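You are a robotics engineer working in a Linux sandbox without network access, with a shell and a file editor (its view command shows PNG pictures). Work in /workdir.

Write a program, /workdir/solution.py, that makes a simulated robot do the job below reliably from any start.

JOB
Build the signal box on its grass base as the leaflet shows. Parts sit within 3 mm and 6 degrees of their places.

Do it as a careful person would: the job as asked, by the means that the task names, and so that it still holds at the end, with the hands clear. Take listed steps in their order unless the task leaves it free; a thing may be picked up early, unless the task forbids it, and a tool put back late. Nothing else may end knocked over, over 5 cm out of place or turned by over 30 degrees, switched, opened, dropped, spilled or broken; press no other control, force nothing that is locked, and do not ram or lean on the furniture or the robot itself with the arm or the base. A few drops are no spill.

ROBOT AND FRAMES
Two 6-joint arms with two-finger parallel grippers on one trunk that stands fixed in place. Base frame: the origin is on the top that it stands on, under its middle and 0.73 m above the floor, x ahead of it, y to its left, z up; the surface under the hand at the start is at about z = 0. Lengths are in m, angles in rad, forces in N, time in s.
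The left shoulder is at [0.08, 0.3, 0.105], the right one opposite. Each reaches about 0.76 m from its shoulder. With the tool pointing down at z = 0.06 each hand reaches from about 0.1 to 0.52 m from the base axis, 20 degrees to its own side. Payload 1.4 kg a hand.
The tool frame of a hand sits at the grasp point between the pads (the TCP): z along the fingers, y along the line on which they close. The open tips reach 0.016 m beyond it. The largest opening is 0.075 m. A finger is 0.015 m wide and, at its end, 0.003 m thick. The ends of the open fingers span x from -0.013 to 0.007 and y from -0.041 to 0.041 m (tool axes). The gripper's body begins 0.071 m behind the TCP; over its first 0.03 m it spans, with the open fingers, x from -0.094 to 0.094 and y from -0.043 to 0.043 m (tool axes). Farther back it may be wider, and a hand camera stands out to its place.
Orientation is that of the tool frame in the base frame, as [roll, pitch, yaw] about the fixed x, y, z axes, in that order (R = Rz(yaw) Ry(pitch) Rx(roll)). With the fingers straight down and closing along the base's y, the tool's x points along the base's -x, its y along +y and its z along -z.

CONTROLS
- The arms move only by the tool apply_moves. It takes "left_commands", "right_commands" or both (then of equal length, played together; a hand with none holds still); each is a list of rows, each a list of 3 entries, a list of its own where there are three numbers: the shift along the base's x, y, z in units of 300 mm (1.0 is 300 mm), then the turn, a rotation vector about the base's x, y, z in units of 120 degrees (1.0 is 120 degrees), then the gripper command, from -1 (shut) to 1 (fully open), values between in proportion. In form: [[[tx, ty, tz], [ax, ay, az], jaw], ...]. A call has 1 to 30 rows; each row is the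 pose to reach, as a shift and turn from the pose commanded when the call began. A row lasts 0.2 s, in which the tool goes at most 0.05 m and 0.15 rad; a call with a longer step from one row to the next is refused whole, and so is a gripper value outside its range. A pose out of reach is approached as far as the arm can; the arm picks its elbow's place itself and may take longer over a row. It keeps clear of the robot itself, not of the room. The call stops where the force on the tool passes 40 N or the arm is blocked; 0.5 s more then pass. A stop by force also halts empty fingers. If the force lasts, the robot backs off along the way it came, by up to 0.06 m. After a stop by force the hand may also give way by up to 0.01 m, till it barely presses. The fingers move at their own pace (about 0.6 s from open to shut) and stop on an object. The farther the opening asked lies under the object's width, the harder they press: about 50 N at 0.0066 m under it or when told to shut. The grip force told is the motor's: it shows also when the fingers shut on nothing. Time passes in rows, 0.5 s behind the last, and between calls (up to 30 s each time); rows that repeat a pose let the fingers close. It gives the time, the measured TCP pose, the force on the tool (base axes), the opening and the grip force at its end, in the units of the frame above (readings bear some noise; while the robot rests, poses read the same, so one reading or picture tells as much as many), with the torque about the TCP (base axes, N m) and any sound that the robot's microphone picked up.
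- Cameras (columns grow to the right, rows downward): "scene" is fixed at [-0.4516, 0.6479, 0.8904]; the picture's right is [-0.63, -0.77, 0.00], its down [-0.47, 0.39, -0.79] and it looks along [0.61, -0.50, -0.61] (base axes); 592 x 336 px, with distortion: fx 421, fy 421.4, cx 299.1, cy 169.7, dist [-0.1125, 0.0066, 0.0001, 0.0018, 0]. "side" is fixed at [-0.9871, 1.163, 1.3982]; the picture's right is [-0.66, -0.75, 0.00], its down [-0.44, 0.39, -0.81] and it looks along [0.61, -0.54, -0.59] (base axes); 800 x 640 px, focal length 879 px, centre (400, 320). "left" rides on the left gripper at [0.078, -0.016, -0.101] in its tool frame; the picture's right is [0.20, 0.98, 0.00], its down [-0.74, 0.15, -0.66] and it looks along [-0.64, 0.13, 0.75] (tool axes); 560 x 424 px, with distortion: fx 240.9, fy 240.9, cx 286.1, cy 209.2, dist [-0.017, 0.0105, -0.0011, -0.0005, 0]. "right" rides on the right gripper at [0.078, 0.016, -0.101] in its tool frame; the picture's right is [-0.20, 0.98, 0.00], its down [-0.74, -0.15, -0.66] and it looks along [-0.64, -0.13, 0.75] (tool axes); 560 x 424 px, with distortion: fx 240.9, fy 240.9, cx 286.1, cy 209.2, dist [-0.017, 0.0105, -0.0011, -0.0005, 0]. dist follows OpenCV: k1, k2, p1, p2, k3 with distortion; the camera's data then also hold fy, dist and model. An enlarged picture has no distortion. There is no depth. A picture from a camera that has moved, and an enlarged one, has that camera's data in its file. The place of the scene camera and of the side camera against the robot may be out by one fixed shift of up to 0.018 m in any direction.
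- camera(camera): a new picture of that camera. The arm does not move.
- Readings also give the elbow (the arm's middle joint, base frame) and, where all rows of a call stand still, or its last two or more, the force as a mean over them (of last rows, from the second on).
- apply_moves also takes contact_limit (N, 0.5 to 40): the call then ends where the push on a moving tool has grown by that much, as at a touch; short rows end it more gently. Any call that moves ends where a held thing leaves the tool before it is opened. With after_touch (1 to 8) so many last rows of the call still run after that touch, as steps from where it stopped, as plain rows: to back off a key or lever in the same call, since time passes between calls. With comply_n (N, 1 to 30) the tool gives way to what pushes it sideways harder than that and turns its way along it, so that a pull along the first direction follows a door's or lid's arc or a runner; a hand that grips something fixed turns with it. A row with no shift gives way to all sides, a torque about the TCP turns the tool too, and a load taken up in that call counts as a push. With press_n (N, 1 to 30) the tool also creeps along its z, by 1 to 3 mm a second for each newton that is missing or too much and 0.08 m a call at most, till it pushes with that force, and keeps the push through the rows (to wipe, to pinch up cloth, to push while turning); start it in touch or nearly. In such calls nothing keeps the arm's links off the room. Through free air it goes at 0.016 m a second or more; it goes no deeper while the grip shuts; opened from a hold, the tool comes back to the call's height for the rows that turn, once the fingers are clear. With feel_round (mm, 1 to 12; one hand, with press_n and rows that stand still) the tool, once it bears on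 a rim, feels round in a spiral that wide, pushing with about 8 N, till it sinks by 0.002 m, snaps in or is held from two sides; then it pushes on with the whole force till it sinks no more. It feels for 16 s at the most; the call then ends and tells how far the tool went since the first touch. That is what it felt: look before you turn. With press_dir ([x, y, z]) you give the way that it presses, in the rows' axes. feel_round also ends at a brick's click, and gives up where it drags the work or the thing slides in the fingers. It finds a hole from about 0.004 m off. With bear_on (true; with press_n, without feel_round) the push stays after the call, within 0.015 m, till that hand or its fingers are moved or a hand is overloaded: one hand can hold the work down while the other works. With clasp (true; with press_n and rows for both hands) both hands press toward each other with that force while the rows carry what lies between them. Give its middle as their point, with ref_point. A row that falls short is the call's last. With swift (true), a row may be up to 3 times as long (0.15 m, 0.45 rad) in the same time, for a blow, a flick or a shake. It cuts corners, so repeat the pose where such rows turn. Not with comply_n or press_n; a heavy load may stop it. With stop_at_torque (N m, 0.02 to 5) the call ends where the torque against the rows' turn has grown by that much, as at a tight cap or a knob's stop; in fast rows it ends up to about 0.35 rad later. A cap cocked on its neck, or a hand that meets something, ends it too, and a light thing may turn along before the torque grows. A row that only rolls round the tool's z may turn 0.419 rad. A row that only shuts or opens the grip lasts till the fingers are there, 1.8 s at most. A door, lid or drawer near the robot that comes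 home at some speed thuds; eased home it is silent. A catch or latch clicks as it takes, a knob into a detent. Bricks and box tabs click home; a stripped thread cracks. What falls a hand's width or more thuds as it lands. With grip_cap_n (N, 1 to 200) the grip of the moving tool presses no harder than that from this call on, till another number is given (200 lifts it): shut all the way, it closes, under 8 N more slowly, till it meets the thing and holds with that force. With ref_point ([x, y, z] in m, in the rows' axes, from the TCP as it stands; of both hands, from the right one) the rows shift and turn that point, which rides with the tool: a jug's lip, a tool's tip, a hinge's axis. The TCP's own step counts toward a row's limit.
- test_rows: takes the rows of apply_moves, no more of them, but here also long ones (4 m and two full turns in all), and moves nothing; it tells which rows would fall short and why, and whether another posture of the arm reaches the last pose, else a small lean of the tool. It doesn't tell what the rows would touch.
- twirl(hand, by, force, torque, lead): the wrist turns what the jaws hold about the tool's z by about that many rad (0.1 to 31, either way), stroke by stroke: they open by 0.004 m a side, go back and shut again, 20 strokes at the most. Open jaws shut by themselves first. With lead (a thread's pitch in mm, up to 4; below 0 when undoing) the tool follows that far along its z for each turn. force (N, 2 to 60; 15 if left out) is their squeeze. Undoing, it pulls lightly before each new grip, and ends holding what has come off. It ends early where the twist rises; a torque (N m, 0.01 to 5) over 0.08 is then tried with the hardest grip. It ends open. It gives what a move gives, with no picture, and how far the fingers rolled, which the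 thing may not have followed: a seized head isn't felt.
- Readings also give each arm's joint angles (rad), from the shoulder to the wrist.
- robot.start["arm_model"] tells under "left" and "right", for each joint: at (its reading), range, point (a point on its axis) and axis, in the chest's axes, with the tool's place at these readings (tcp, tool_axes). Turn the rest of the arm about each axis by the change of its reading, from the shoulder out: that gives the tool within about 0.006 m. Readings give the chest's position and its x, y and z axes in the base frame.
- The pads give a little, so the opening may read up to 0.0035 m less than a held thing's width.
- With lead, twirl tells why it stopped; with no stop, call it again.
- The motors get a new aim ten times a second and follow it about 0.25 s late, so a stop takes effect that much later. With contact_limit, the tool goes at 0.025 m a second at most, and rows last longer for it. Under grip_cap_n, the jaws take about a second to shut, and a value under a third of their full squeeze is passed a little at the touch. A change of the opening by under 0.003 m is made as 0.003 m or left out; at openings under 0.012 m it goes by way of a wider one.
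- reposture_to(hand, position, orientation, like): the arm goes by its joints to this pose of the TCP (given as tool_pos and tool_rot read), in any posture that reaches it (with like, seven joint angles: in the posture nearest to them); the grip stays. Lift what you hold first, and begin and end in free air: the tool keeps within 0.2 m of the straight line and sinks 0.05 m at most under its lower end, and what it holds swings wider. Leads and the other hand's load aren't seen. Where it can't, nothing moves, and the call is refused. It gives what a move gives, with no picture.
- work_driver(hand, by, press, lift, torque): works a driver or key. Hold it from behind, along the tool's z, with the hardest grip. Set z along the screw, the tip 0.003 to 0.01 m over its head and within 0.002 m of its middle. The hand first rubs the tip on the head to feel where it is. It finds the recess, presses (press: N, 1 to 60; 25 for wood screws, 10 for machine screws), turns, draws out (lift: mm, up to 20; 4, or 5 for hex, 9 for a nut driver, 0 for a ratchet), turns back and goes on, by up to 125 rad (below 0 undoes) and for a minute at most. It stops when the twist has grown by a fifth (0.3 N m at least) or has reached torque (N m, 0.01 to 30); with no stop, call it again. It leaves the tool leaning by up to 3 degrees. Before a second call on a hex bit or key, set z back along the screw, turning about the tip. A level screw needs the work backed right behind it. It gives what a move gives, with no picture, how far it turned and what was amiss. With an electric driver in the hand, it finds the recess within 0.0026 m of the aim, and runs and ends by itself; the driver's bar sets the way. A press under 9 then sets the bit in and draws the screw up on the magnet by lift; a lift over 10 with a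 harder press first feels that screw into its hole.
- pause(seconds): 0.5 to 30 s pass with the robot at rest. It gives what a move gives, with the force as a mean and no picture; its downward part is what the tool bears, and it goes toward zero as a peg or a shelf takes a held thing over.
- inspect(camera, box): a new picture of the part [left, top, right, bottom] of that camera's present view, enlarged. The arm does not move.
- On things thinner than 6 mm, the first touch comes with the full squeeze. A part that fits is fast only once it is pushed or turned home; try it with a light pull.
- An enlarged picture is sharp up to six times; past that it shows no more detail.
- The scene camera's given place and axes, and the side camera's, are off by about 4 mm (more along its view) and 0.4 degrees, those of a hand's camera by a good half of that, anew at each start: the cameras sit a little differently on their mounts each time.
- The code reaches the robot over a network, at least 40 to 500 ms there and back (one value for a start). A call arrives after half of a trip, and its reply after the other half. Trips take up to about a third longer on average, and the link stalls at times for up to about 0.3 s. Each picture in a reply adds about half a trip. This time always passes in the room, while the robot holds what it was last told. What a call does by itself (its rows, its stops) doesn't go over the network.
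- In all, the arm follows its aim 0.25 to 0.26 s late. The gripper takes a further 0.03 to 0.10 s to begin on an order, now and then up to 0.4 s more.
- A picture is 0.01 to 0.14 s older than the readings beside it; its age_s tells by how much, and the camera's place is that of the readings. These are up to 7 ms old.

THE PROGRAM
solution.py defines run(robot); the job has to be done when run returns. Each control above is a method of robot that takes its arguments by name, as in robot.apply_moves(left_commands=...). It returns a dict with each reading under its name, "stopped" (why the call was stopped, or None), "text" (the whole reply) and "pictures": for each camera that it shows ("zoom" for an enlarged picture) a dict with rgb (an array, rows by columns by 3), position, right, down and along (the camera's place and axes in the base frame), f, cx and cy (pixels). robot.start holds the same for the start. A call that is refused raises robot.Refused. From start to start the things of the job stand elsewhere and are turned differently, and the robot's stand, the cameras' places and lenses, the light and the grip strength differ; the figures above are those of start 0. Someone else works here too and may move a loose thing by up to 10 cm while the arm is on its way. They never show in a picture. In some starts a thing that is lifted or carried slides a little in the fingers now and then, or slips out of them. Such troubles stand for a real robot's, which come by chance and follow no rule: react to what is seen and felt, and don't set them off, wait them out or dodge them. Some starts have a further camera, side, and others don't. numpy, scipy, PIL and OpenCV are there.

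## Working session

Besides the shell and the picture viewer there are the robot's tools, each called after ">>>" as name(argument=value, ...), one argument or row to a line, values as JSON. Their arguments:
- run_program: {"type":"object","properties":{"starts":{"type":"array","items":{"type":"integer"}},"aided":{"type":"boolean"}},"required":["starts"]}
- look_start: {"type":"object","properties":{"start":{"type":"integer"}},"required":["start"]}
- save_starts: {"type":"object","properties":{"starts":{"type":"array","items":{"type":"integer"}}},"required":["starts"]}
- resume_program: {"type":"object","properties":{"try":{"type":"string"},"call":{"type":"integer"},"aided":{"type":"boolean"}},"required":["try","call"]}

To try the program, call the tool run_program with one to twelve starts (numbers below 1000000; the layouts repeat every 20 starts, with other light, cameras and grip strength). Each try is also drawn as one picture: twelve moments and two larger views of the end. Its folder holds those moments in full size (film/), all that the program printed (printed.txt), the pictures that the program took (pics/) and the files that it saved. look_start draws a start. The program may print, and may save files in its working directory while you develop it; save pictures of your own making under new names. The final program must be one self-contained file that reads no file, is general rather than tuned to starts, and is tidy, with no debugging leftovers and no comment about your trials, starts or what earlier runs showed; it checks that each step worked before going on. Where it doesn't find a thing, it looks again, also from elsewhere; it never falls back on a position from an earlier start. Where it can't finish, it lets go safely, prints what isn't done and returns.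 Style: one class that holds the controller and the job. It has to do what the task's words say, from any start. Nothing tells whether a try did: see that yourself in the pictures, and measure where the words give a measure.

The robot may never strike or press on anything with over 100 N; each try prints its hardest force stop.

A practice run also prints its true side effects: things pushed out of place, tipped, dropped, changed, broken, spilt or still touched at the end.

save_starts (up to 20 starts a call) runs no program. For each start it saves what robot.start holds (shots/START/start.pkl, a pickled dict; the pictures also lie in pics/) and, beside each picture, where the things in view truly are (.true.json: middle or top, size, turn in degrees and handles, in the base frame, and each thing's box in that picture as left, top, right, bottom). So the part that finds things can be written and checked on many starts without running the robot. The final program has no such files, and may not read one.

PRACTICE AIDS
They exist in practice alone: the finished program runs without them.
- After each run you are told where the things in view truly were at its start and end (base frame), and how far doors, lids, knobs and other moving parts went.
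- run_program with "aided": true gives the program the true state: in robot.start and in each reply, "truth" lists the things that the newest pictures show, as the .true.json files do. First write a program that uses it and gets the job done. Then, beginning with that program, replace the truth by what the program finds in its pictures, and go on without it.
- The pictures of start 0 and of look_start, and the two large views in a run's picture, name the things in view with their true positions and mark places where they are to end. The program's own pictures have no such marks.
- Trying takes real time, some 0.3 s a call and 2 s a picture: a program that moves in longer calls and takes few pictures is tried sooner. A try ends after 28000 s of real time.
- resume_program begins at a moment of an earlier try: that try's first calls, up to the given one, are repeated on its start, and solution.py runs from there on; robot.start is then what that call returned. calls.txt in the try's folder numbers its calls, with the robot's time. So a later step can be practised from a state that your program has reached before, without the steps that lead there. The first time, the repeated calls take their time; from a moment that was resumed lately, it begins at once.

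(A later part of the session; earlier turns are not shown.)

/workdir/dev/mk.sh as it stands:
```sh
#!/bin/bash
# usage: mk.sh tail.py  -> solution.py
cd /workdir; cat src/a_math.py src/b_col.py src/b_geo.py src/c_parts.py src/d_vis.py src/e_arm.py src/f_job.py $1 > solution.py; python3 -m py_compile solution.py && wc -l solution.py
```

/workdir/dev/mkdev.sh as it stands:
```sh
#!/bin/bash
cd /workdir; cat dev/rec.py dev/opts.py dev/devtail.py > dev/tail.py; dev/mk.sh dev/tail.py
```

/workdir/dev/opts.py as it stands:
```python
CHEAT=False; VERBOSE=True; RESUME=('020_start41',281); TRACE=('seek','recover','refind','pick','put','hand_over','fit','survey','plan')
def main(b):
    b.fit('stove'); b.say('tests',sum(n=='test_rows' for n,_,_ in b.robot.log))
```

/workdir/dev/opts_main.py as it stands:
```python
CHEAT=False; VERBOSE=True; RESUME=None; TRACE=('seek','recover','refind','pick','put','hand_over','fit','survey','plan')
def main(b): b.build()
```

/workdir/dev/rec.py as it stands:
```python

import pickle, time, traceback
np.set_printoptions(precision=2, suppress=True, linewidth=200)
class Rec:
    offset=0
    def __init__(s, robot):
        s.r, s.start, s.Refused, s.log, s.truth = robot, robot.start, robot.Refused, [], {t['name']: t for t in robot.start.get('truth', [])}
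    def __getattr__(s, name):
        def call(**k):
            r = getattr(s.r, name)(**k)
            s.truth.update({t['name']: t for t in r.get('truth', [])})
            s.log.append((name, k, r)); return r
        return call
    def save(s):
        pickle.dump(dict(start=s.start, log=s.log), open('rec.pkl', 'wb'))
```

>>> resume_program(
  try="runs/020_start41",
  call=281,
  aided=true,
)

```text
start 41: the program ran to its end; ended at 1066 s after 201 calls; force stops 0; side effects: none; picture: runs/033_start41/film.png
truly, at the start (base frame, m): signal box base middle [0.282, 0.075, 0.035], turned -5.0 degrees; brick staircase middle [0.354, -0.253, 0.047], turned -90.0 degrees; window wall middle [0.339, 0.437, 0.035], turned -90.0 degrees; long plain wall middle [0.392, 0.437, 0.035], turned -90.0 degrees; door wall middle [0.364, 0.343, 0.035], turned 0.0 degrees; short plain wall middle [0.364, 0.293, 0.035], turned 0.0 degrees; cabin floor middle [0.212, 0.427, 0.025], turned -87.0 degrees; lever frame middle [0.262, 0.307, 0.023], turned -96.0 degrees; iron stove middle [0.105, 0.356, 0.017], turned 1.0 degrees; glazed cabin middle [0.346, -0.106, 0.03], turned 141.0 degrees; slate roof middle [0.202, -0.089, 0.028], turned 90.0 degrees; brick chimney middle [0.45, -0.269, 0.019], turned 180.0 degrees; water butt middle [0.138, -0.195, 0.021], turned 64.0 degrees; signal box roof board middle [0.284, -0.165, 0.013], turned -90.0 degrees; signal box wall board middle [0.284, 0.385, 0.013], turned -90.0 degrees; green plug middle [0.214, 0.854, 0.007], turned -90.0 degrees
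truly, at the end (base frame, m): signal box base middle [0.283, 0.075, 0.035], turned -5.0 degrees; brick staircase middle [0.36, 0.059, 0.055], turned -5.0 degrees; window wall middle [0.28, 0.044, 0.043], turned 175.0 degrees; long plain wall middle [0.286, 0.106, 0.043], turned 175.0 degrees; door wall middle [0.228, 0.081, 0.043], turned -96.0 degrees; short plain wall middle [0.337, 0.07, 0.043], turned -96.0 degrees; cabin floor middle [0.283, 0.075, 0.082], turned -5.0 degrees; lever frame middle [0.262, 0.307, 0.023], turned -96.0 degrees; iron stove middle [0.32, 0.085, 0.095], turned -133.0 degrees; glazed cabin middle [0.346, -0.106, 0.03], turned 141.0 degrees; slate roof middle [0.202, -0.089, 0.028], turned 90.0 degrees; brick chimney middle [0.45, -0.269, 0.019], turned 180.0 degrees; water butt middle [0.199, 0.061, 0.029], turned -90.0 degrees; signal box roof board middle [0.284, -0.165, 0.013], turned -90.0 degrees; signal box leaflet middle [0.565, 0.139, 0.133], turned -92.0 degrees; signal box wall board middle [0.284, 0.385, 0.013], turned -90.0 degrees
cpu 49 BAD 4 [(258.2, 89, 0, 'levers'), (202.7, 146, 0, 'cabin')] ['no way to take the stove to its place']
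```

```bash
cd /workdir; cut -c1-170 $(ls -d runs/* | tail -1)/log.txt | head -70
```

```text
281 > fit stove
281 > plan stove
281 !! no way to take the stove to its place
281 > recover
283 > plan stove
377 plan stove left cost 17.4 seat [2. 7. 41.] dir [-0.07 -0.25 -0.97] w 0.0048 skew 0.29 11.6s
377 > pick stove
386 settle 4 3.5
388 reach z 46.3 [0.2 -1.3 20.8] F [1.1 -0.1 0.3] op 11.2
389 reach z 41.3 [1.1 0.3 -0.2] F [-0.2 0.3 0.5] op 11.2
391 > plan stove
391 plan stove left cost 0.2 seat [2. 8. 40.] dir [-0.07 -0.25 -0.97] w 0.0048 0.0s
391 > put stove
399 rel Po Pbo [-0.7 0.8 78.6] [0.8 0.2 7.2] err [1.4 2.2 9.] tilt 0
403 settle 4 0.8
405 rel o Pbo [1.1 0.7 12.] [4.6 -2.1 -0.4] err [1.7 2.6 9.2] tilt 4
409 settle 4 1.0
410 reach z 104.0 [2.2 0.2 12.7] F [-1.6 0. 3.2] op 3.5 stopped in row 4 (left hand): the force
411 FEEL [0.95 1.23 -1.21] None time: 902.9 left_tool_pos: [0.3109, 0.0867, 0.1115] left_tool_rot: [3.124, -0.361, 0.351] left_ft_force: [-4.4, 0.8, 7.7] left_mean force:
412 reach z 104.0 [3.7 1.4 12.4] F [-3. -0.9 2.2] op 3.5 stopped in row 5 (left hand): the force
414 rel o Pbo [-0.7 -3.2 9.3] [-0.1 0.9 1.1] err [1.3 2.4 9.4] tilt 1
417 settle 3 1.0
419 rel Po Po [-0.9 -1. 0.7] [-1.4 0.5 -0.2] err [0.7 1.3 1.8] tilt 0
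423 settle 4 1.1
424 reach z 111.4 [2. 0.6 5.2] F [-1.1 1. 0.5] op 3.5 stopped in row 9 (left hand): the force
425 FEEL [-4.93 0.3 -1.13] None time: 950.0 left_tool_pos: [0.3059, 0.0868, 0.1116] left_tool_rot: [3.103, -0.389, 0.338] left_ft_force: [2.2, 0.1, 0.8] left_mean force: 
426 reach z 111.4 [-0.5 0.8 4.9] F [-1.1 -1. 2.5] op 3.5 stopped in row 4 (left hand): the force
428 rel Po Pbo [2.8 3.4 2.7] [20.6 -8. 0.5] err [2.2 1.6 1.7] tilt 2
430 settle 2 0.9
432 rel Po bo [-1.9 -5.1 6.3] [-21.6 8.6 -0.1] err [0.7 1.3 1.2] tilt 23
434 settle 2 0.4
435 reach z 112.5 [0.5 0.1 3.8] F [-0.5 -0.3 1.5] op 3.5 stopped in row 9 (left hand): the force
437 rel Po Pbo [3. 3.4 2.3] [20.9 -9.6 1.] err [2.3 2.5 1.2] tilt 0
439 settle 2 1.3
441 rel Po Pbo [-3. -5.6 8.2] [-21.7 9.4 -0.9] err [0.6 1. 2.] tilt 24
443 settle 2 0.7
444 reach z 111.1 [1.2 -0.1 5.1] F [-1.5 1.5 -0.3] op 3.5 stopped in row 8 (left hand): the force
446 rel Po Pbo [-0.5 -0.6 1.] [-0.4 -0. -0.2] err [1.5 0.5 1.2] tilt 1
450 rel Po bo [-2.3 0.5 1.4] [-0.3 0. -0.3] err [2. -0.5 1.6] tilt 0
450 > plan stove
450 plan stove left cost 1.3 seat [2. 1. 24.] dir [-0.11 -0.07 -0.99] w 0.015 2.2s
450 > pick stove
459 settle 2 0.6
461 reach z 108.5 [0.1 -0.3 1.2] F [0.5 -0.4 -0.3] op 24.3
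462 reach z 103.5 [0.6 0.4 1.] F [0.7 -0.6 0.4] op 24.3
464 > plan stove
464 plan stove left cost 0.2 seat [2. 1. 25.] dir [-0.12 -0.06 -0.99] w 0.015 0.0s
464 > put stove
470 rel Po Pbo [2.4 1. 70.8] [0.8 -0.1 -0.2] err [0.4 0.5 1.2] tilt 1
472 settle 2 0.7
474 rel o Pbo [-0. -0.7 7.2] [0.2 0.1 0.2] err [0.1 1. 1.6] tilt 1
475 reach z 100.5 [-0.5 -0.2 3.4] F [-2.2 0.7 -1.3] op 14.5 stopped in row 8 (left hand): the force
477 rel o Pbo [0.2 0.2 0.5] [0.2 0.5 0.1] err [-0.3 -0.7 0.9] tilt 1
481 rel Po Pbo [-0.5 -0.1 0.5] [0.3 0.6 0.1] err [0.2 0.4 0.9] tilt 0
481 tests 76
482 END BAD 4 [(258.2, 89, 0, 'levers'), (202.7, 146, 0, 'cabin')]
```

```bash
cd /workdir/dev && cat rm.py; sed -n '108,122p' ../runs/033_start41/calls.txt | cut -c1-100
```

```text
# replay measurements: rm.py run ckcall lastcall [draw calls...]
from ck import *
from rp import draw
run,c0,c1=sys.argv[1],int(sys.argv[2]),int(sys.argv[3]); b,tr=restore(run,c0); R=rec(run); off=int(os.environ.get('OFF',0)); ims=[]; show=list(map(int,sys.argv[4:]))
A=align; last={}
def align(view,scene,prior,rng):
    f=A(view,scene,prior,rng); last.setdefault('fits',[]).append(None if f is None else '%.2f/%d'%(f.quality,f.edge.contrast.sum())); return f
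import lib; lib.align=align
for h in HANDS:
    if b.load(h): b.loosen(b.load(h),.04*b.doubt(b.load(h)))
for i in range(c0,c1):
    n,k,r=R['log'][i-off]
    for t in r.get('truth',[]):
        if t['name'] in NAMES: tr[NAMES[t['name']]]=t
    if n=='apply_moves': b.take(r); continue
    h=k['camera']; b.robot.camera=b.robot.inspect=lambda **k:r
    v=b.snap(h,k.get('box')); print(i+1,h,k.get('box'),'q',b.q[h]); before=b.scene(v)
    for name in filter(b.kit.__contains__,b.known()):
        last.clear(); T0=b.relate(EYE[h],name)[0]; L=b.loosen; lo=[]; b.loosen=lambda *a:(lo.append(1),L(*a)); t=b.measure(v,name); b.loosen=L
        if last:
            d=twist_of(inv(T0)@b.relate(EYE[h],name)[0]); e=[(carry(inv(b.where('base'))@b.where(x),b.kit[x].middle[None])[0]-(inv(true_of(tr['base']))@np.r_[tr[x]['centre'],1])[:3])*1000 for x in map(b.load,HANDS) if x]
            print('   ',name,t,last['fits'],'step',(d[:3]*1000).round(1),np.degrees(d[3:]).round(1),'LOOSE'*len(lo),'held err',*np.round(e,1))
    if i+1 in show: ims+=[cv2.resize(draw(b,v,[(s.solid,T) for s,T in sc if hasattr(s,'solid')]),(640,484)) for sc in (before,b.scene(v))]
if ims: sheet(ims,2)
108 287.6 s inspect
109 293.8 s apply_moves
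110 294.2 s inspect
111 294.9 s inspect
112 298.8 s apply_moves
113 302.1 s apply_moves
114 302.3 s inspect
115 303.0 s inspect
116 305.0 s apply_moves
117 307.5 s apply_moves
118 307.8 s inspect
119 308.5 s inspect
120 315.3 s apply_moves
121 320.7 s apply_moves
122 321.0 s camera
```

```bash
cd /workdir/dev && OFF=281 python3 rm.py 033_start41 391 405 398 399 2>&1 | grep -E "^[0-9]|stove|Error" | cut -c1-170
```

```text
394 left None q [-0.95  0.13  1.25  1.71  0.21  1.74]
    stove True ['0.81/23'] step [-1.4 -1.1  0.2] [-1.2  1.4 -0.6]  held err [-1.2 -0.2 -1.5]
395 left [81, 0, 464, 289] q [-0.95  0.13  1.25  1.71  0.21  1.74]
    stove True ['0.76/33'] step [ 0.  -0.2  0.1] [-0.1 -0.7 -0.8]  held err [-1.  -0.2 -0.6]
398 right [140, 25, 308, 152] q [0.   0.46 1.48 1.58 1.26 1.85]
    stove True ['0.82/75'] step [0.  0.  1.3] [-0.   0.2  1.8]  held err [ 0.1 -0.5  1.3]
399 left [194, 98, 386, 243] q [-0.95  0.13  1.25  1.71  0.21  1.74]
    stove True ['0.49/49', '0.91/50'] step [ 0.3 -0.3  1.1] [ 0.2 -0.6 -4.2]  held err [-0.2  0.5  1.7]
404 right [188, 63, 307, 153] q [0.   0.46 1.48 1.58 1.26 1.85]
    stove None ['0.31/73', '0.48/81'] step [ 0. -0.  0.] [0. 0. 0.]  held err [0.1 1.  0.7]
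405 left [191, 106, 385, 253] q [-0.95  0.07  1.61  1.39  0.22  1.87]
    stove True ['0.26/49', '0.72/42'] step [0.7 1.2 5.4] [ 6.2 -1.6  0.7] LOOSE held err [1.  1.6 6. ]
```

```bash
cd /workdir/dev && OFF=281 python3 rm.py 033_start41 391 405 399 405 2>&1 | grep -E "Error" | cut -c1-170
```

```text
(no output)
```

View /workdir/pics/a.png

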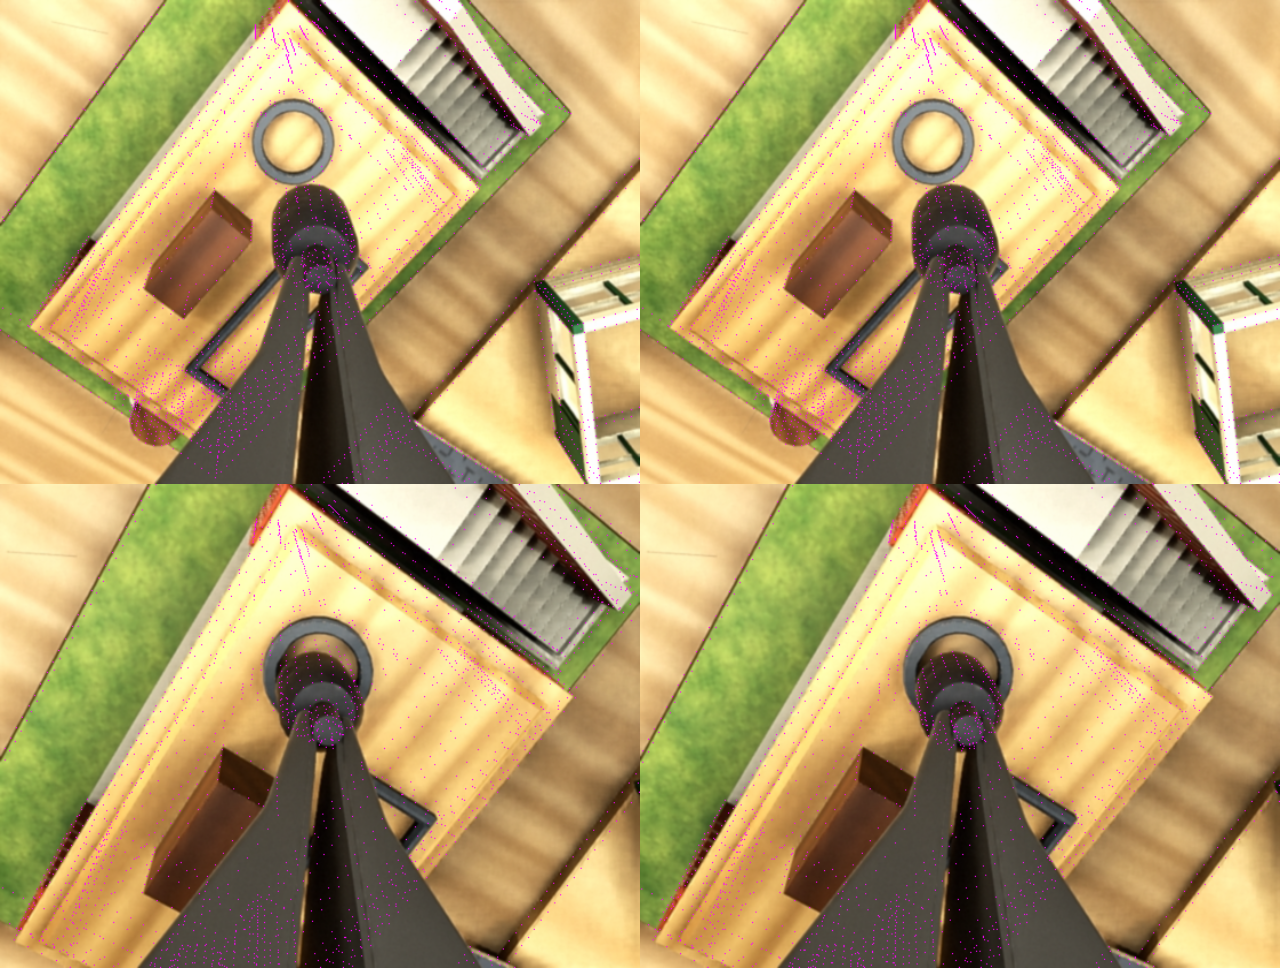

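```bash
cd /workdir/dev && cp opts_main.py opts.py && ./mkdev.sh; df -h /workdir | tail -1; du -sh ../runs
```

```text
1852 solution.py
/dev/vda        252G  8.4G   73G  11% /
5.7G	../runs
```

>>> run_program(
  starts=[120,121,122,123,127,128,132,133,135,136,138,139],
  aided=true,
)

```text
start 120: the program ran to its end; ended at 1330 s after 493 calls; force stops 0; side effects: none; picture: runs/034_start120/film.png
truly, at the start (base frame, m): signal box base middle [0.298, -0.044, 0.035], turned -161.0 degrees; brick staircase middle [0.407, -0.414, 0.047], turned -88.0 degrees; window wall middle [0.389, 0.287, 0.035], turned -90.0 degrees; long plain wall middle [0.442, 0.287, 0.035], turned -90.0 degrees; door wall middle [0.414, 0.193, 0.035], turned 0.0 degrees; short plain wall middle [0.414, 0.143, 0.035], turned 0.0 degrees; cabin floor middle [0.262, 0.277, 0.025], turned -87.0 degrees; lever frame middle [0.312, 0.157, 0.023], turned -96.0 degrees; iron stove middle [0.327, 0.345, 0.025], turned -27.0 degrees; glazed cabin middle [0.399, -0.263, 0.03], turned -26.0 degrees; slate roof middle [0.242, -0.288, 0.028], turned -171.0 degrees; brick chimney middle [0.428, -0.366, 0.027], turned 160.0 degrees; water butt middle [0.271, -0.443, 0.021], turned 151.0 degrees; signal box roof board middle [0.333, -0.328, 0.013], turned -88.0 degrees; signal box wall board middle [0.334, 0.235, 0.013], turned -90.0 degrees; signal box leaflet middle [0.628, -0.07, 0.133], turned -89.0 degrees
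truly, at the end (base frame, m): signal box base middle [0.298, -0.044, 0.035], turned -161.0 degrees; brick staircase middle [0.22, -0.061, 0.055], turned -161.0 degrees; window wall middle [0.288, -0.015, 0.043], turned 19.0 degrees; long plain wall middle [0.308, -0.074, 0.043], turned 19.0 degrees; short plain wall middle [0.246, -0.062, 0.043], turned -72.0 degrees; cabin floor middle [0.299, -0.045, 0.082], turned -161.0 degrees; lever frame middle [0.301, -0.026, 0.093], turned 18.0 degrees; iron stove middle [0.268, -0.07, 0.095], turned 33.0 degrees; glazed cabin middle [0.298, -0.044, 0.096], turned -161.0 degrees; slate roof middle [0.298, -0.044, 0.133], turned -161.0 degrees; brick chimney middle [0.264, -0.055, 0.158], turned 109.0 degrees; water butt middle [0.369, 0.003, 0.029], turned 110.0 degrees; signal box roof board middle [0.333, -0.328, 0.013], turned -88.0 degrees; signal box wall board middle [0.334, 0.235, 0.013], turned -90.0 degrees; signal box leaflet middle [0.628, -0.07, 0.133], turned -89.0 degrees
cpu 248 OK (1.5, 0, 0, 'floor') []

start 121: the program ran to its end; ended at 3015 s after 2098 calls; force stops 0; side effects: none; picture: runs/034_start121/film.png
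truly, at the start (base frame, m): signal box base middle [0.282, 0.075, 0.035], turned -5.0 degrees; brick staircase middle [0.354, -0.253, 0.047], turned -90.0 degrees; window wall middle [0.339, 0.437, 0.035], turned -90.0 degrees; long plain wall middle [0.392, 0.437, 0.035], turned -90.0 degrees; door wall middle [0.364, 0.343, 0.035], turned 0.0 degrees; short plain wall middle [0.364, 0.293, 0.035], turned 0.0 degrees; cabin floor middle [0.212, 0.427, 0.025], turned -87.0 degrees; lever frame middle [0.262, 0.307, 0.023], turned -96.0 degrees; glazed cabin middle [0.346, -0.106, 0.03], turned 141.0 degrees; slate roof middle [0.202, -0.089, 0.028], turned 90.0 degrees; brick chimney middle [0.45, -0.269, 0.019], turned 180.0 degrees; water butt middle [0.138, -0.195, 0.021], turned 64.0 degrees; signal box roof board middle [0.284, -0.165, 0.013], turned -90.0 degrees; signal box wall board middle [0.284, 0.385, 0.013], turned -90.0 degrees; green plug middle [0.214, 0.854, 0.007], turned -90.0 degrees; yellow plug middle [0.298, 0.848, 0.007], turned -90.0 degrees
truly, at the end (base frame, m): signal box base middle [0.282, 0.075, 0.035], turned -5.0 degrees; brick staircase middle [0.36, 0.058, 0.055], turned -5.0 degrees; window wall middle [0.279, 0.044, 0.043], turned 175.0 degrees; long plain wall middle [0.285, 0.105, 0.043], turned 174.0 degrees; door wall middle [0.227, 0.08, 0.043], turned -95.0 degrees; short plain wall middle [0.337, 0.07, 0.043], turned -96.0 degrees; cabin floor middle [0.282, 0.075, 0.082], turned -5.0 degrees; lever frame middle [0.273, 0.059, 0.093], turned 174.0 degrees; glazed cabin middle [0.282, 0.075, 0.096], turned -5.0 degrees; slate roof middle [0.282, 0.075, 0.133], turned -6.0 degrees; brick chimney middle [0.318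, 0.072, 0.158], turned -95.0 degrees; water butt middle [0.198, 0.06, 0.029], turned -147.0 degrees; signal box wall board middle [0.284, 0.385, 0.013], turned -90.0 degrees; signal box roof board middle [0.284, -0.165, 0.013], turned -90.0 degrees; signal box leaflet middle [0.565, 0.139, 0.133], turned -92.0 degrees
cpu 366 OK (1.4, 0, 0, 'stove') ['no way to take the stove to its place', 'no way to take the stove to its place', 'no way to take the stove to its place', 'no way to take the stove to its place', 'no way to take the stove to its place', "the fingers can't get to the stove"]

start 122: the program ran to its end; ended at 1187 s after 481 calls; force stops 0; side effects: none; picture: runs/034_start122/film.png
truly, at the start (base frame, m): signal box base middle [0.341, -0.046, 0.035], turned -158.0 degrees; brick staircase middle [0.407, -0.415, 0.047], turned -90.0 degrees; window wall middle [0.389, 0.287, 0.035], turned -90.0 degrees; long plain wall middle [0.442, 0.287, 0.035], turned -90.0 degrees; door wall middle [0.414, 0.193, 0.035], turned 0.0 degrees; short plain wall middle [0.414, 0.143, 0.035], turned 0.0 degrees; cabin floor middle [0.262, 0.277, 0.025], turned -87.0 degrees; lever frame middle [0.312, 0.157, 0.023], turned -96.0 degrees; iron stove middle [0.159, 0.229, 0.017], turned 96.0 degrees; glazed cabin middle [0.415, -0.246, 0.03], turned 167.0 degrees; slate roof middle [0.251, -0.262, 0.028], turned 16.0 degrees; brick chimney middle [0.435, -0.325, 0.027], turned -118.0 degrees; water butt middle [0.195, -0.391, 0.021], turned 115.0 degrees; signal box roof board middle [0.337, -0.327, 0.013], turned -90.0 degrees; signal box wall board middle [0.334, 0.235, 0.013], turned -90.0 degrees; signal box leaflet middle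 [0.618, -0.015, 0.133], turned -90.0 degrees
truly, at the end (base frame, m): signal box base middle [0.341, -0.046, 0.035], turned -158.0 degrees; brick staircase middle [0.264, -0.067, 0.055], turned -158.0 degrees; window wall middle [0.329, -0.017, 0.043], turned 22.0 degrees; long plain wall middle [0.353, -0.075, 0.043], turned 22.0 degrees; door wall middle [0.392, -0.026, 0.043], turned -69.0 degrees; short plain wall middle [0.29, -0.067, 0.043], turned -69.0 degrees; cabin floor middle [0.34, -0.046, 0.082], turned -158.0 degrees; lever frame middle [0.341, -0.027, 0.093], turned 21.0 degrees; iron stove middle [0.312, -0.072, 0.095], turned 124.0 degrees; glazed cabin middle [0.34, -0.046, 0.096], turned -158.0 degrees; slate roof middle [0.34, -0.046, 0.133], turned -158.0 degrees; brick chimney middle [0.306, -0.059, 0.158], turned -158.0 degrees; water butt middle [0.41, 0.005, 0.029], turned -136.0 degrees; signal box roof board middle [0.337, -0.327, 0.013], turned -90.0 degrees; signal box wall board middle [0.334, 0.235, 0.013], turned -90.0 degrees; yellow plug middle [0.348, 0.698, 0.007], turned -90.0 degrees
cpu 232 OK (1.7, 0, 0, 'chimney') []

start 123: the program did not end by itself; ended at 105 s after 56 calls; force stops 0; side effects: none; picture: runs/034_start123/film.png
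truly, at the start (base frame, m): signal box base middle [0.258, -0.019, 0.035], turned 1.0 degrees; brick staircase middle [0.362, -0.448, 0.047], turned -102.0 degrees; window wall middle [0.389, 0.287, 0.035], turned -90.0 degrees; long plain wall middle [0.442, 0.287, 0.035], turned -90.0 degrees; door wall middle [0.414, 0.193, 0.035], turned 0.0 degrees; short plain wall middle [0.414, 0.143, 0.035], turned 0.0 degrees; cabin floor middle [0.262, 0.277, 0.025], turned -87.0 degrees; lever frame middle [0.312, 0.157, 0.023], turned -96.0 degrees; iron stove middle [0.155, 0.136, 0.017], turned 164.0 degrees; glazed cabin middle [0.41, -0.357, 0.03], turned -99.0 degrees; slate roof middle [0.278, -0.291, 0.028], turned -126.0 degrees; brick chimney middle [0.405, -0.206, 0.007], turned -99.0 degrees; water butt middle [0.173, -0.443, 0.021], turned -117.0 degrees; signal box wall board middle [0.334, 0.235, 0.013], turned -90.0 degrees; signal box roof board middle [0.312, -0.347, 0.013], turned -102.0 degrees; signal box leaflet middle [0.628, -0.048, 0.133], turned -91.0 degrees
truly, at the end (base frame, m): signal box base middle [0.258, -0.019, 0.035], turned 1.0 degrees; brick staircase middle [0.362, -0.448, 0.047], turned -102.0 degrees; window wall middle [0.389, 0.287, 0.035], turned -90.0 degrees; long plain wall middle [0.442, 0.287, 0.035], turned -90.0 degrees; door wall middle [0.414, 0.193, 0.035], turned 0.0 degrees; short plain wall middle [0.414, 0.143, 0.035], turned 0.0 degrees; cabin floor middle [0.262, 0.277, 0.025], turned -87.0 degrees; lever frame middle [0.312, 0.157, 0.023], turned -96.0 degrees; iron stove middle [0.155, 0.136, 0.017], turned 164.0 degrees; glazed cabin middle [0.41, -0.357, 0.03], turned -99.0 degrees; slate roof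 middle [0.278, -0.291, 0.028], turned -126.0 degrees; brick chimney middle [0.405, -0.206, 0.007], turned -99.0 degrees; water butt middle [0.173, -0.443, 0.021], turned -117.0 degrees; signal box roof board middle [0.312, -0.347, 0.013], turned -102.0 degrees; signal box wall board middle [0.334, 0.235, 0.013], turned -90.0 degrees; signal box leaflet middle [0.628, -0.048, 0.133], turned -91.0 degrees

start 127: the program ran to its end; ended at 1406 s after 514 calls; force stops 0; side effects: none; picture: runs/034_start127/film.png
truly, at the start (base frame, m): signal box base middle [0.267, -0.133, 0.035], turned -111.0 degrees; brick staircase middle [0.404, -0.503, 0.047], turned -90.0 degrees; window wall middle [0.389, 0.187, 0.035], turned -90.0 degrees; long plain wall middle [0.442, 0.187, 0.035], turned -90.0 degrees; door wall middle [0.414, 0.093, 0.035], turned 0.0 degrees; short plain wall middle [0.414, 0.043, 0.035], turned 0.0 degrees; cabin floor middle [0.262, 0.177, 0.025], turned -87.0 degrees; lever frame middle [0.312, 0.057, 0.023], turned -96.0 degrees; iron stove middle [0.154, 0.136, 0.017], turned 90.0 degrees; glazed cabin middle [0.414, -0.424, 0.03], turned -5.0 degrees; slate roof middle [0.244, -0.468, 0.028], turned -107.0 degrees; brick chimney middle [0.393, -0.259, 0.007], turned -20.0 degrees; water butt middle [0.106, -0.468, 0.013], turned 88.0 degrees; signal box roof board middle [0.334, -0.415, 0.013], turned -90.0 degrees; signal box wall board middle [0.334, 0.135, 0.013], turned -90.0 degrees; signal box leaflet middle [0.621, -0.171, 0.133], turned -91.0 degrees
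truly, at the end (base frame, m): signal box base middle [0.267, -0.133, 0.035], turned -111.0 degrees; brick staircase middle [0.23, -0.204, 0.055], turned -111.0 degrees; window wall middle [0.238, -0.122, 0.043], turned -111.0 degrees; long plain wall middle [0.296, -0.144, 0.043], turned -111.0 degrees; door wall middle [0.287, -0.081, 0.043], turned -21.0 degrees; short plain wall middle [0.248, -0.185, 0.043], turned -21.0 degrees; cabin floor middle [0.268, -0.133, 0.082], turned -111.0 degrees; lever frame middle [0.255, -0.119, 0.093], turned -111.0 degrees; iron stove middle [0.268, -0.171, 0.095], turned -89.0 degrees; glazed cabin middle [0.269, -0.132, 0.096], turned -111.0 degrees; slate roof middle [0.269, -0.132, 0.133], turned -111.0 degrees; brick chimney middle [0.256, -0.165, 0.158], turned -20.0 degrees; water butt middle [0.276, -0.048, 0.029], turned -94.0 degrees; signal box roof board middle [0.334, -0.415, 0.013], turned -90.0 degrees; signal box wall board middle [0.334, 0.135, 0.013], turned -90.0 degrees; yellow plug middle [0.348, 0.598, 0.007], turned -90.0 degrees
cpu 281 OK (2.5, 1, 0, 'chimney') []

start 128: the simulator could not run this start; take another

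start 132: the program ran to its end; ended at 632 s after 184 calls; force stops 0; side effects: none; picture: runs/034_start132/film.png
truly, at the start (base frame, m): signal box base middle [0.24, -0.044, 0.035], turned -134.0 degrees; brick staircase middle [0.404, -0.403, 0.047], turned -90.0 degrees; window wall middle [0.39, 0.284, 0.035], turned -95.0 degrees; long plain wall middle [0.442, 0.279, 0.035], turned -95.0 degrees; door wall middle [0.406, 0.188, 0.035], turned -5.0 degrees; short plain wall middle [0.401, 0.138, 0.035], turned -5.0 degrees; cabin floor middle [0.262, 0.286, 0.025], turned -92.0 degrees; lever frame middle [0.301, 0.161, 0.023], turned -101.0 degrees; iron stove middle [0.223, 0.167, 0.025], turned -95.0 degrees; glazed cabin middle [0.406, -0.242, 0.03], turned -5.0 degrees; slate roof middle [0.262, -0.275, 0.028], turned -86.0 degrees; brick chimney middle [0.395, -0.369, 0.027], turned 83.0 degrees; water butt middle [0.168, -0.468, 0.01], turned -22.0 degrees; signal box wall board middle [0.33, 0.237, 0.013], turned -95.0 degrees; signal box roof board middle [0.334, -0.315, 0.013], turned -90.0 degrees; signal box leaflet middle [0.624, -0.02, 0.133], turned -93.0 degrees
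truly, at the end (base frame, m): signal box base middle [0.24, -0.044, 0.035], turned -134.0 degrees; brick staircase middle [0.404, -0.403, 0.047], turned -90.0 degrees; window wall middle [0.39, 0.284, 0.035], turned -95.0 degrees; long plain wall middle [0.442, 0.279, 0.035], turned -95.0 degrees; door wall middle [0.406, 0.188, 0.035], turned -5.0 degrees; short plain wall middle [0.401, 0.138, 0.035], turned -5.0 degrees; cabin floor middle [0.262, 0.286, 0.025], turned -92.0 degrees; lever frame middle [0.301, 0.161, 0.023], turned -101.0 degrees; iron stove middle [0.223, 0.167, 0.025], turned -95.0 degrees; glazed cabin middle [0.406, -0.242, 0.03], turned -5.0 degrees; slate roof middle [0.262, -0.275, 0.028], turned -86.0 degrees; brick chimney middle [0.395, -0.369, 0.027], turned 83.0 degrees; water butt middle [0.292, 0.387, 0.01], turned -104.0 degrees; signal box roof board middle [0.334, -0.315, 0.013], turned -90.0 degrees; signal box wall board middle [0.33, 0.237, 0.013], turned -95.0 degrees
Not done (no way to take the butt to its place). Not in place: butt, stairs, short wall, long wall, door wall, window wall, floor, stove, levers, cabin, roof, chimney.
cpu 272 BAD 12 [(356.8, 0, 90, 'butt'), (381.9, 44, 0, 'stairs')] ['no way to take the butt to its place', 'no way to take the butt to its place', 'no way to take the butt to its place', 'no way to take the butt to its place', "the fingers can't get to the butt", 'no way to take the butt to its place']

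start 133: the program ran to its end; ended at 120 s after 67 calls; force stops 0; side effects: none; picture: runs/034_start133/film.png
truly, at the start (base frame, m): signal box base middle [0.354, 0.165, 0.035], turned -90.0 degrees; brick staircase middle [0.404, -0.203, 0.047], turned -90.0 degrees; window wall middle [0.384, 0.496, 0.035], turned -86.0 degrees; long plain wall middle [0.437, 0.499, 0.035], turned -86.0 degrees; door wall middle [0.415, 0.404, 0.035], turned 4.0 degrees; short plain wall middle [0.418, 0.354, 0.035], turned 4.0 degrees; cabin floor middle [0.258, 0.478, 0.025], turned -83.0 degrees; lever frame middle [0.316, 0.361, 0.023], turned -92.0 degrees; iron stove middle [0.238, 0.354, 0.025], turned -86.0 degrees; glazed cabin middle [0.43, -0.08, 0.03], turned 97.0 degrees; slate roof middle [0.28, -0.103, 0.028], turned 6.0 degrees; brick chimney middle [0.501, -0.183, 0.019], turned 98.0 degrees; water butt middle [0.124, -0.185, 0.013], turned 7.0 degrees; signal box wall board middle [0.333, 0.44, 0.013], turned -86.0 degrees; signal box roof board middle [0.334, -0.115, 0.013], turned -90.0 degrees; signal box leaflet middle [0.619, 0.127, 0.133], turned -92.0 degrees
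truly, at the end (base frame, m): signal box base middle [0.354, 0.165, 0.035], turned -90.0 degrees; brick staircase middle [0.404, -0.203, 0.047], turned -90.0 degrees; window wall middle [0.384, 0.496, 0.035], turned -86.0 degrees; long plain wall middle [0.437, 0.499, 0.035], turned -86.0 degrees; door wall middle [0.415, 0.404, 0.035], turned 4.0 degrees; short plain wall middle [0.418, 0.354, 0.035], turned 4.0 degrees; cabin floor middle [0.258, 0.478, 0.025], turned -83.0 degrees; lever frame middle [0.316, 0.361, 0.023], turned -92.0 degrees; iron stove middle [0.238, 0.354, 0.025], turned -86.0 degrees; glazed cabin middle [0.43, -0.08, 0.03], turned 97.0 degrees; slate roof middle [0.28, -0.103, 0.028], turned 6.0 degrees; brick chimney middle [0.501, -0.183, 0.019], turned 98.0 degrees; water butt middle [0.124, -0.185, 0.013], turned 7.0 degrees; signal box wall board middle [0.333, 0.44, 0.013], turned -86.0 degrees; signal box roof board middle [0.334, -0.115, 0.013], turned -90.0 degrees; signal box leaflet middle [0.619, 0.127, 0.133], turned -92.0 degrees
Not done (row 1 steps farther than a row can; nothing moved). Not in place: butt, stairs, short wall, long wall, door wall, window wall, floor, stove, levers, cabin, roof, chimney.
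cpu 144 BAD 12 [(480.2, 0, 0, 'butt'), (294.4, 0, 0, 'stairs')] ['row 1 steps farther than a row can; nothing moved', 'row 1 steps farther than a row can; nothing moved', 'row 1 steps farther than a row can; nothing moved', 'row 1 steps farther than a row can; nothing moved', 'row 1 steps farther than a row can; nothing moved', 'row 1 steps farther than a row can; nothing moved']

start 135: the program ran to its end; ended at 1851 s after 844 calls; force stops 0; side effects: sb chimney is still touched; picture: runs/034_start135/film.png
truly, at the start (base frame, m): signal box base middle [0.372, 0.066, 0.035], turned 81.0 degrees; brick staircase middle [0.401, -0.319, 0.047], turned -90.0 degrees; window wall middle [0.389, 0.387, 0.035], turned -90.0 degrees; long plain wall middle [0.442, 0.387, 0.035], turned -90.0 degrees; door wall middle [0.414, 0.293, 0.035], turned 0.0 degrees; short plain wall middle [0.414, 0.243, 0.035], turned 0.0 degrees; cabin floor middle [0.262, 0.377, 0.025], turned -87.0 degrees; lever frame middle [0.312, 0.257, 0.023], turned -96.0 degrees; glazed cabin middle [0.407, -0.189, 0.03], turned -93.0 degrees; slate roof middle [0.273, -0.163, 0.028], turned 58.0 degrees; brick chimney middle [0.495, -0.289, 0.019], turned 91.0 degrees; water butt middle [0.151, -0.224, 0.01], turned -89.0 degrees; signal box wall board middle [0.334, 0.335, 0.013], turned -90.0 degrees; signal box roof board middle [0.331, -0.231, 0.013], turned -90.0 degrees; signal box leaflet middle [0.61, 0.086, 0.133], turned -88.0 degrees
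truly, at the end (base frame, m): signal box base middle [0.372, 0.066, 0.035], turned 81.0 degrees; brick staircase middle [0.394, 0.143, 0.055], turned 81.0 degrees; window wall middle [0.403, 0.061, 0.043], turned -99.0 degrees; long plain wall middle [0.341, 0.07, 0.043], turned -99.0 degrees; door wall middle [0.364, 0.011, 0.043], turned -9.0 degrees; short plain wall middle [0.381, 0.12, 0.043], turned -9.0 degrees; cabin floor middle [0.373, 0.066, 0.082], turned 81.0 degrees; lever frame middle [0.388, 0.055, 0.093], turned -99.0 degrees; iron stove middle [0.364, 0.103, 0.095], turned 47.0 degrees; glazed cabin middle [0.372, 0.065, 0.096], turned 81.0 degrees; slate roof middle [0.372, 0.065, 0.133], turned 81.0 degrees; brick chimney middle [0.326, -0.327, 0.223], turned 84.0 degrees; water butt middle [0.383, -0.019, 0.029], turned 172.0 degrees; signal box wall board middle [0.334, 0.335, 0.013], turned -90.0 degrees; signal box roof board middle [0.331, -0.231, 0.013], turned -90.0 degrees; signal box leaflet middle [0.61, 0.086, 0.133], turned -88.0 degrees
Not done (the fingers missed the chimney). Not in place: chimney.
cpu 255 BAD 1 [(436.5, 3, 4, 'chimney')] ["the fingers can't get to the butt", "the butt doesn't go in", 'the fingers missed the stove', 'the left arm was stopped: stopped in row 3 (left hand): the ', "the fingers can't get to the stove", 'the fingers missed the chimney']

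start 136: the program ran to its end; ended at 1257 s after 478 calls; force stops 0; side effects: none; picture: runs/034_start136/film.png
truly, at the start (base frame, m): signal box base middle [0.356, -0.037, 0.035], turned 9.0 degrees; brick staircase middle [0.404, -0.415, 0.047], turned -91.0 degrees; window wall middle [0.386, 0.291, 0.035], turned -93.0 degrees; long plain wall middle [0.439, 0.288, 0.035], turned -93.0 degrees; door wall middle [0.407, 0.196, 0.035], turned -3.0 degrees; short plain wall middle [0.404, 0.146, 0.035], turned -3.0 degrees; cabin floor middle [0.259, 0.288, 0.025], turned -90.0 degrees; lever frame middle [0.303, 0.165, 0.023], turned -99.0 degrees; iron stove middle [0.238, 0.085, 0.017], turned -174.0 degrees; glazed cabin middle [0.412, -0.285, 0.03], turned -94.0 degrees; slate roof middle [0.27, -0.259, 0.028], turned -136.0 degrees; brick chimney middle [0.307, -0.446, 0.027], turned -6.0 degrees; water butt middle [0.128, -0.466, 0.013], turned -84.0 degrees; signal box roof board middle [0.336, -0.325, 0.013], turned -91.0 degrees; signal box wall board middle [0.329, 0.242, 0.013], turned -93.0 degrees; signal box leaflet middle [0.619, -0.103, 0.133], turned -90.0 degrees
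truly, at the end (base frame, m): signal box base middle [0.356, -0.037, 0.035], turned 9.0 degrees; brick staircase middle [0.436, -0.033, 0.055], turned 9.0 degrees; window wall middle [0.361, -0.068, 0.043], turned -171.0 degrees; long plain wall middle [0.351, -0.007, 0.043], turned -171.0 degrees; cabin floor middle [0.356, -0.037, 0.082], turned 10.0 degrees; lever frame middle [0.351, -0.055, 0.093], turned 9.0 degrees; iron stove middle [0.39, -0.017, 0.095], turned 111.0 degrees; glazed cabin middle [0.356, -0.037, 0.096], turned 10.0 degrees; slate roof middle [0.355, -0.036, 0.133], turned 10.0 degrees; brick chimney middle [0.391, -0.03, 0.158], turned 10.0 degrees; water butt middle [0.279, -0.073, 0.029], turned 71.0 degrees; signal box roof board middle [0.336, -0.325, 0.013], turned -91.0 degrees; signal box wall board middle [0.329, 0.242, 0.013], turned -93.0 degrees; signal box leaflet middle [0.619, -0.103, 0.133], turned -90.0 degrees
cpu 251 OK (1.6, 0, 0, 'butt') []

start 138: the program ran to its end; ended at 1976 s after 776 calls; force stops 0; side effects: none; picture: runs/034_start138/film.png
truly, at the start (base frame, m): signal box base middle [0.239, 0.122, 0.035], turned -180.0 degrees; brick staircase middle [0.401, -0.244, 0.047], turned -89.0 degrees; window wall middle [0.389, 0.487, 0.035], turned -90.0 degrees; long plain wall middle [0.442, 0.487, 0.035], turned -90.0 degrees; door wall middle [0.414, 0.393, 0.035], turned 0.0 degrees; short plain wall middle [0.414, 0.343, 0.035], turned 0.0 degrees; cabin floor middle [0.262, 0.477, 0.025], turned -87.0 degrees; lever frame middle [0.312, 0.357, 0.023], turned -96.0 degrees; iron stove middle [0.132, 0.392, 0.017], turned -22.0 degrees; glazed cabin middle [0.405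, -0.114, 0.03], turned -92.0 degrees; slate roof middle [0.271, -0.119, 0.028], turned -31.0 degrees; brick chimney middle [0.451, -0.207, 0.027], turned 61.0 degrees; water butt middle [0.107, -0.093, 0.013], turned -15.0 degrees; signal box roof board middle [0.33, -0.157, 0.013], turned -89.0 degrees; signal box wall board middle [0.334, 0.435, 0.013], turned -90.0 degrees; green plug middle [0.264, 0.904, 0.007], turned -90.0 degrees
truly, at the end (base frame, m): signal box base middle [0.243, 0.122, 0.035], turned -180.0 degrees; brick staircase middle [0.164, 0.131, 0.055], turned -180.0 degrees; window wall middle [0.243, 0.153, 0.043], turned -180.0 degrees; long plain wall middle [0.243, 0.091, 0.043], turned -180.0 degrees; door wall middle [0.298, 0.123, 0.043], turned -90.0 degrees; short plain wall middle [0.188, 0.122, 0.043], turned -90.0 degrees; cabin floor middle [0.243, 0.121, 0.082], turned -180.0 degrees; lever frame middle [0.25, 0.138, 0.093], turned -1.0 degrees; glazed cabin middle [0.243, 0.122, 0.096], turned -180.0 degrees; slate roof middle [0.243, 0.122, 0.133], turned -180.0 degrees; brick chimney middle [0.207, 0.122, 0.158], turned 0.0 degrees; water butt middle [0.325, 0.144, 0.029], turned 140.0 degrees; signal box wall board middle [0.335, 0.435, 0.013], turned -90.0 degrees; signal box roof board middle [0.33, -0.157, 0.013], turned -89.0 degrees; signal box leaflet middle [0.611, 0.206, 0.133], turned -90.0 degrees
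cpu 256 OK (1.4, 1, 0, 'levers') ["a pose is out of the right arm's reach"]

start 139: the program ran to its end; ended at 1479 s after 542 calls; force stops 0; side effects: none; picture: runs/034_start139/film.png
truly, at the start (base frame, m): signal box base middle [0.316, 0.104, 0.035], turned -180.0 degrees; brick staircase middle [0.404, -0.253, 0.047], turned -90.0 degrees; window wall middle [0.389, 0.437, 0.035], turned -90.0 degrees; long plain wall middle [0.442, 0.437, 0.035], turned -90.0 degrees; door wall middle [0.414, 0.343, 0.035], turned 0.0 degrees; short plain wall middle [0.414, 0.293, 0.035], turned 0.0 degrees; cabin floor middle [0.262, 0.427, 0.025], turned -87.0 degrees; lever frame middle [0.312, 0.307, 0.023], turned -96.0 degrees; iron stove middle [0.3, 0.234, 0.017], turned 172.0 degrees; glazed cabin middle [0.409, -0.123, 0.03], turned -93.0 degrees; slate roof middle [0.274, -0.088, 0.028], turned 17.0 degrees; brick chimney middle [0.287, -0.246, 0.027], turned 34.0 degrees; water butt middle [0.126, -0.087, 0.013], turned -28.0 degrees; signal box wall board middle [0.334, 0.385, 0.013], turned -90.0 degrees; signal box roof board middle [0.334, -0.165, 0.013], turned -90.0 degrees; signal box leaflet middle [0.614, 0.182, 0.133], turned -90.0 degrees
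truly, at the end (base frame, m): signal box base middle [0.316, 0.104, 0.035], turned -180.0 degrees; brick staircase middle [0.237, 0.113, 0.055], turned -180.0 degrees; window wall middle [0.317, 0.135, 0.043], turned -180.0 degrees; long plain wall middle [0.317, 0.073, 0.043], turned -180.0 degrees; door wall middle [0.371, 0.104, 0.043], turned -90.0 degrees; short plain wall middle [0.261, 0.104, 0.043], turned -90.0 degrees; cabin floor middle [0.316, 0.103, 0.082], turned -180.0 degrees; lever frame middle [0.324, 0.12, 0.093], turned 1.0 degrees; iron stove middle [0.28, 0.089, 0.095], turned -134.0 degrees; glazed cabin middle [0.316, 0.104, 0.096], turned -180.0 degrees; slate roof middle [0.316, 0.104, 0.133], turned -180.0 degrees; brick chimney middle [0.28, 0.104, 0.158], turned 90.0 degrees; water butt middle [0.399, 0.127, 0.029], turned 152.0 degrees; signal box wall board middle [0.334, 0.385, 0.013], turned -90.0 degrees; signal box roof board middle [0.334, -0.165, 0.013], turned -90.0 degrees; signal box leaflet middle [0.614, 0.182, 0.133], turned -90.0 degrees
cpu 233 OK (1.1, 0, 0, 'window wall') []
```

```bash
cd /workdir; ls; wc -l src/*.py; ls runs | tail -20; cat dev/opts.py; cat dev/mkdev.sh; cat dev/mk.sh
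```

```text
__pycache__
dev
lst.py
lst.txt
pics
runs
shots
solution.py
src
start0
   78 src/a_math.py
   39 src/b_col.py
  133 src/b_geo.py
  126 src/c_parts.py
  274 src/d_vis.py
  142 src/e_arm.py
  954 src/f_job.py
 1746 total
026_start41
027_start41
028_start41
029_start41
030_start41
031_start41
032_start41
033_start41
034_start120
034_start121
034_start122
034_start123
034_start127
034_start128
034_start132
034_start133
034_start135
034_start136
034_start138
034_start139
CHEAT=False; VERBOSE=True; RESUME=None; TRACE=('seek','recover','refind','pick','put','hand_over','fit','survey','plan')
def main(b): b.build()
#!/bin/bash
cd /workdir; cat dev/rec.py dev/opts.py dev/devtail.py > dev/tail.py; dev/mk.sh dev/tail.py
#!/bin/bash
# usage: mk.sh tail.py  -> solution.py
cd /workdir; cat src/a_math.py src/b_col.py src/b_geo.py src/c_parts.py src/d_vis.py src/e_arm.py src/f_job.py $1 > solution.py; python3 -m py_compile solution.py && wc -l solution.py
```

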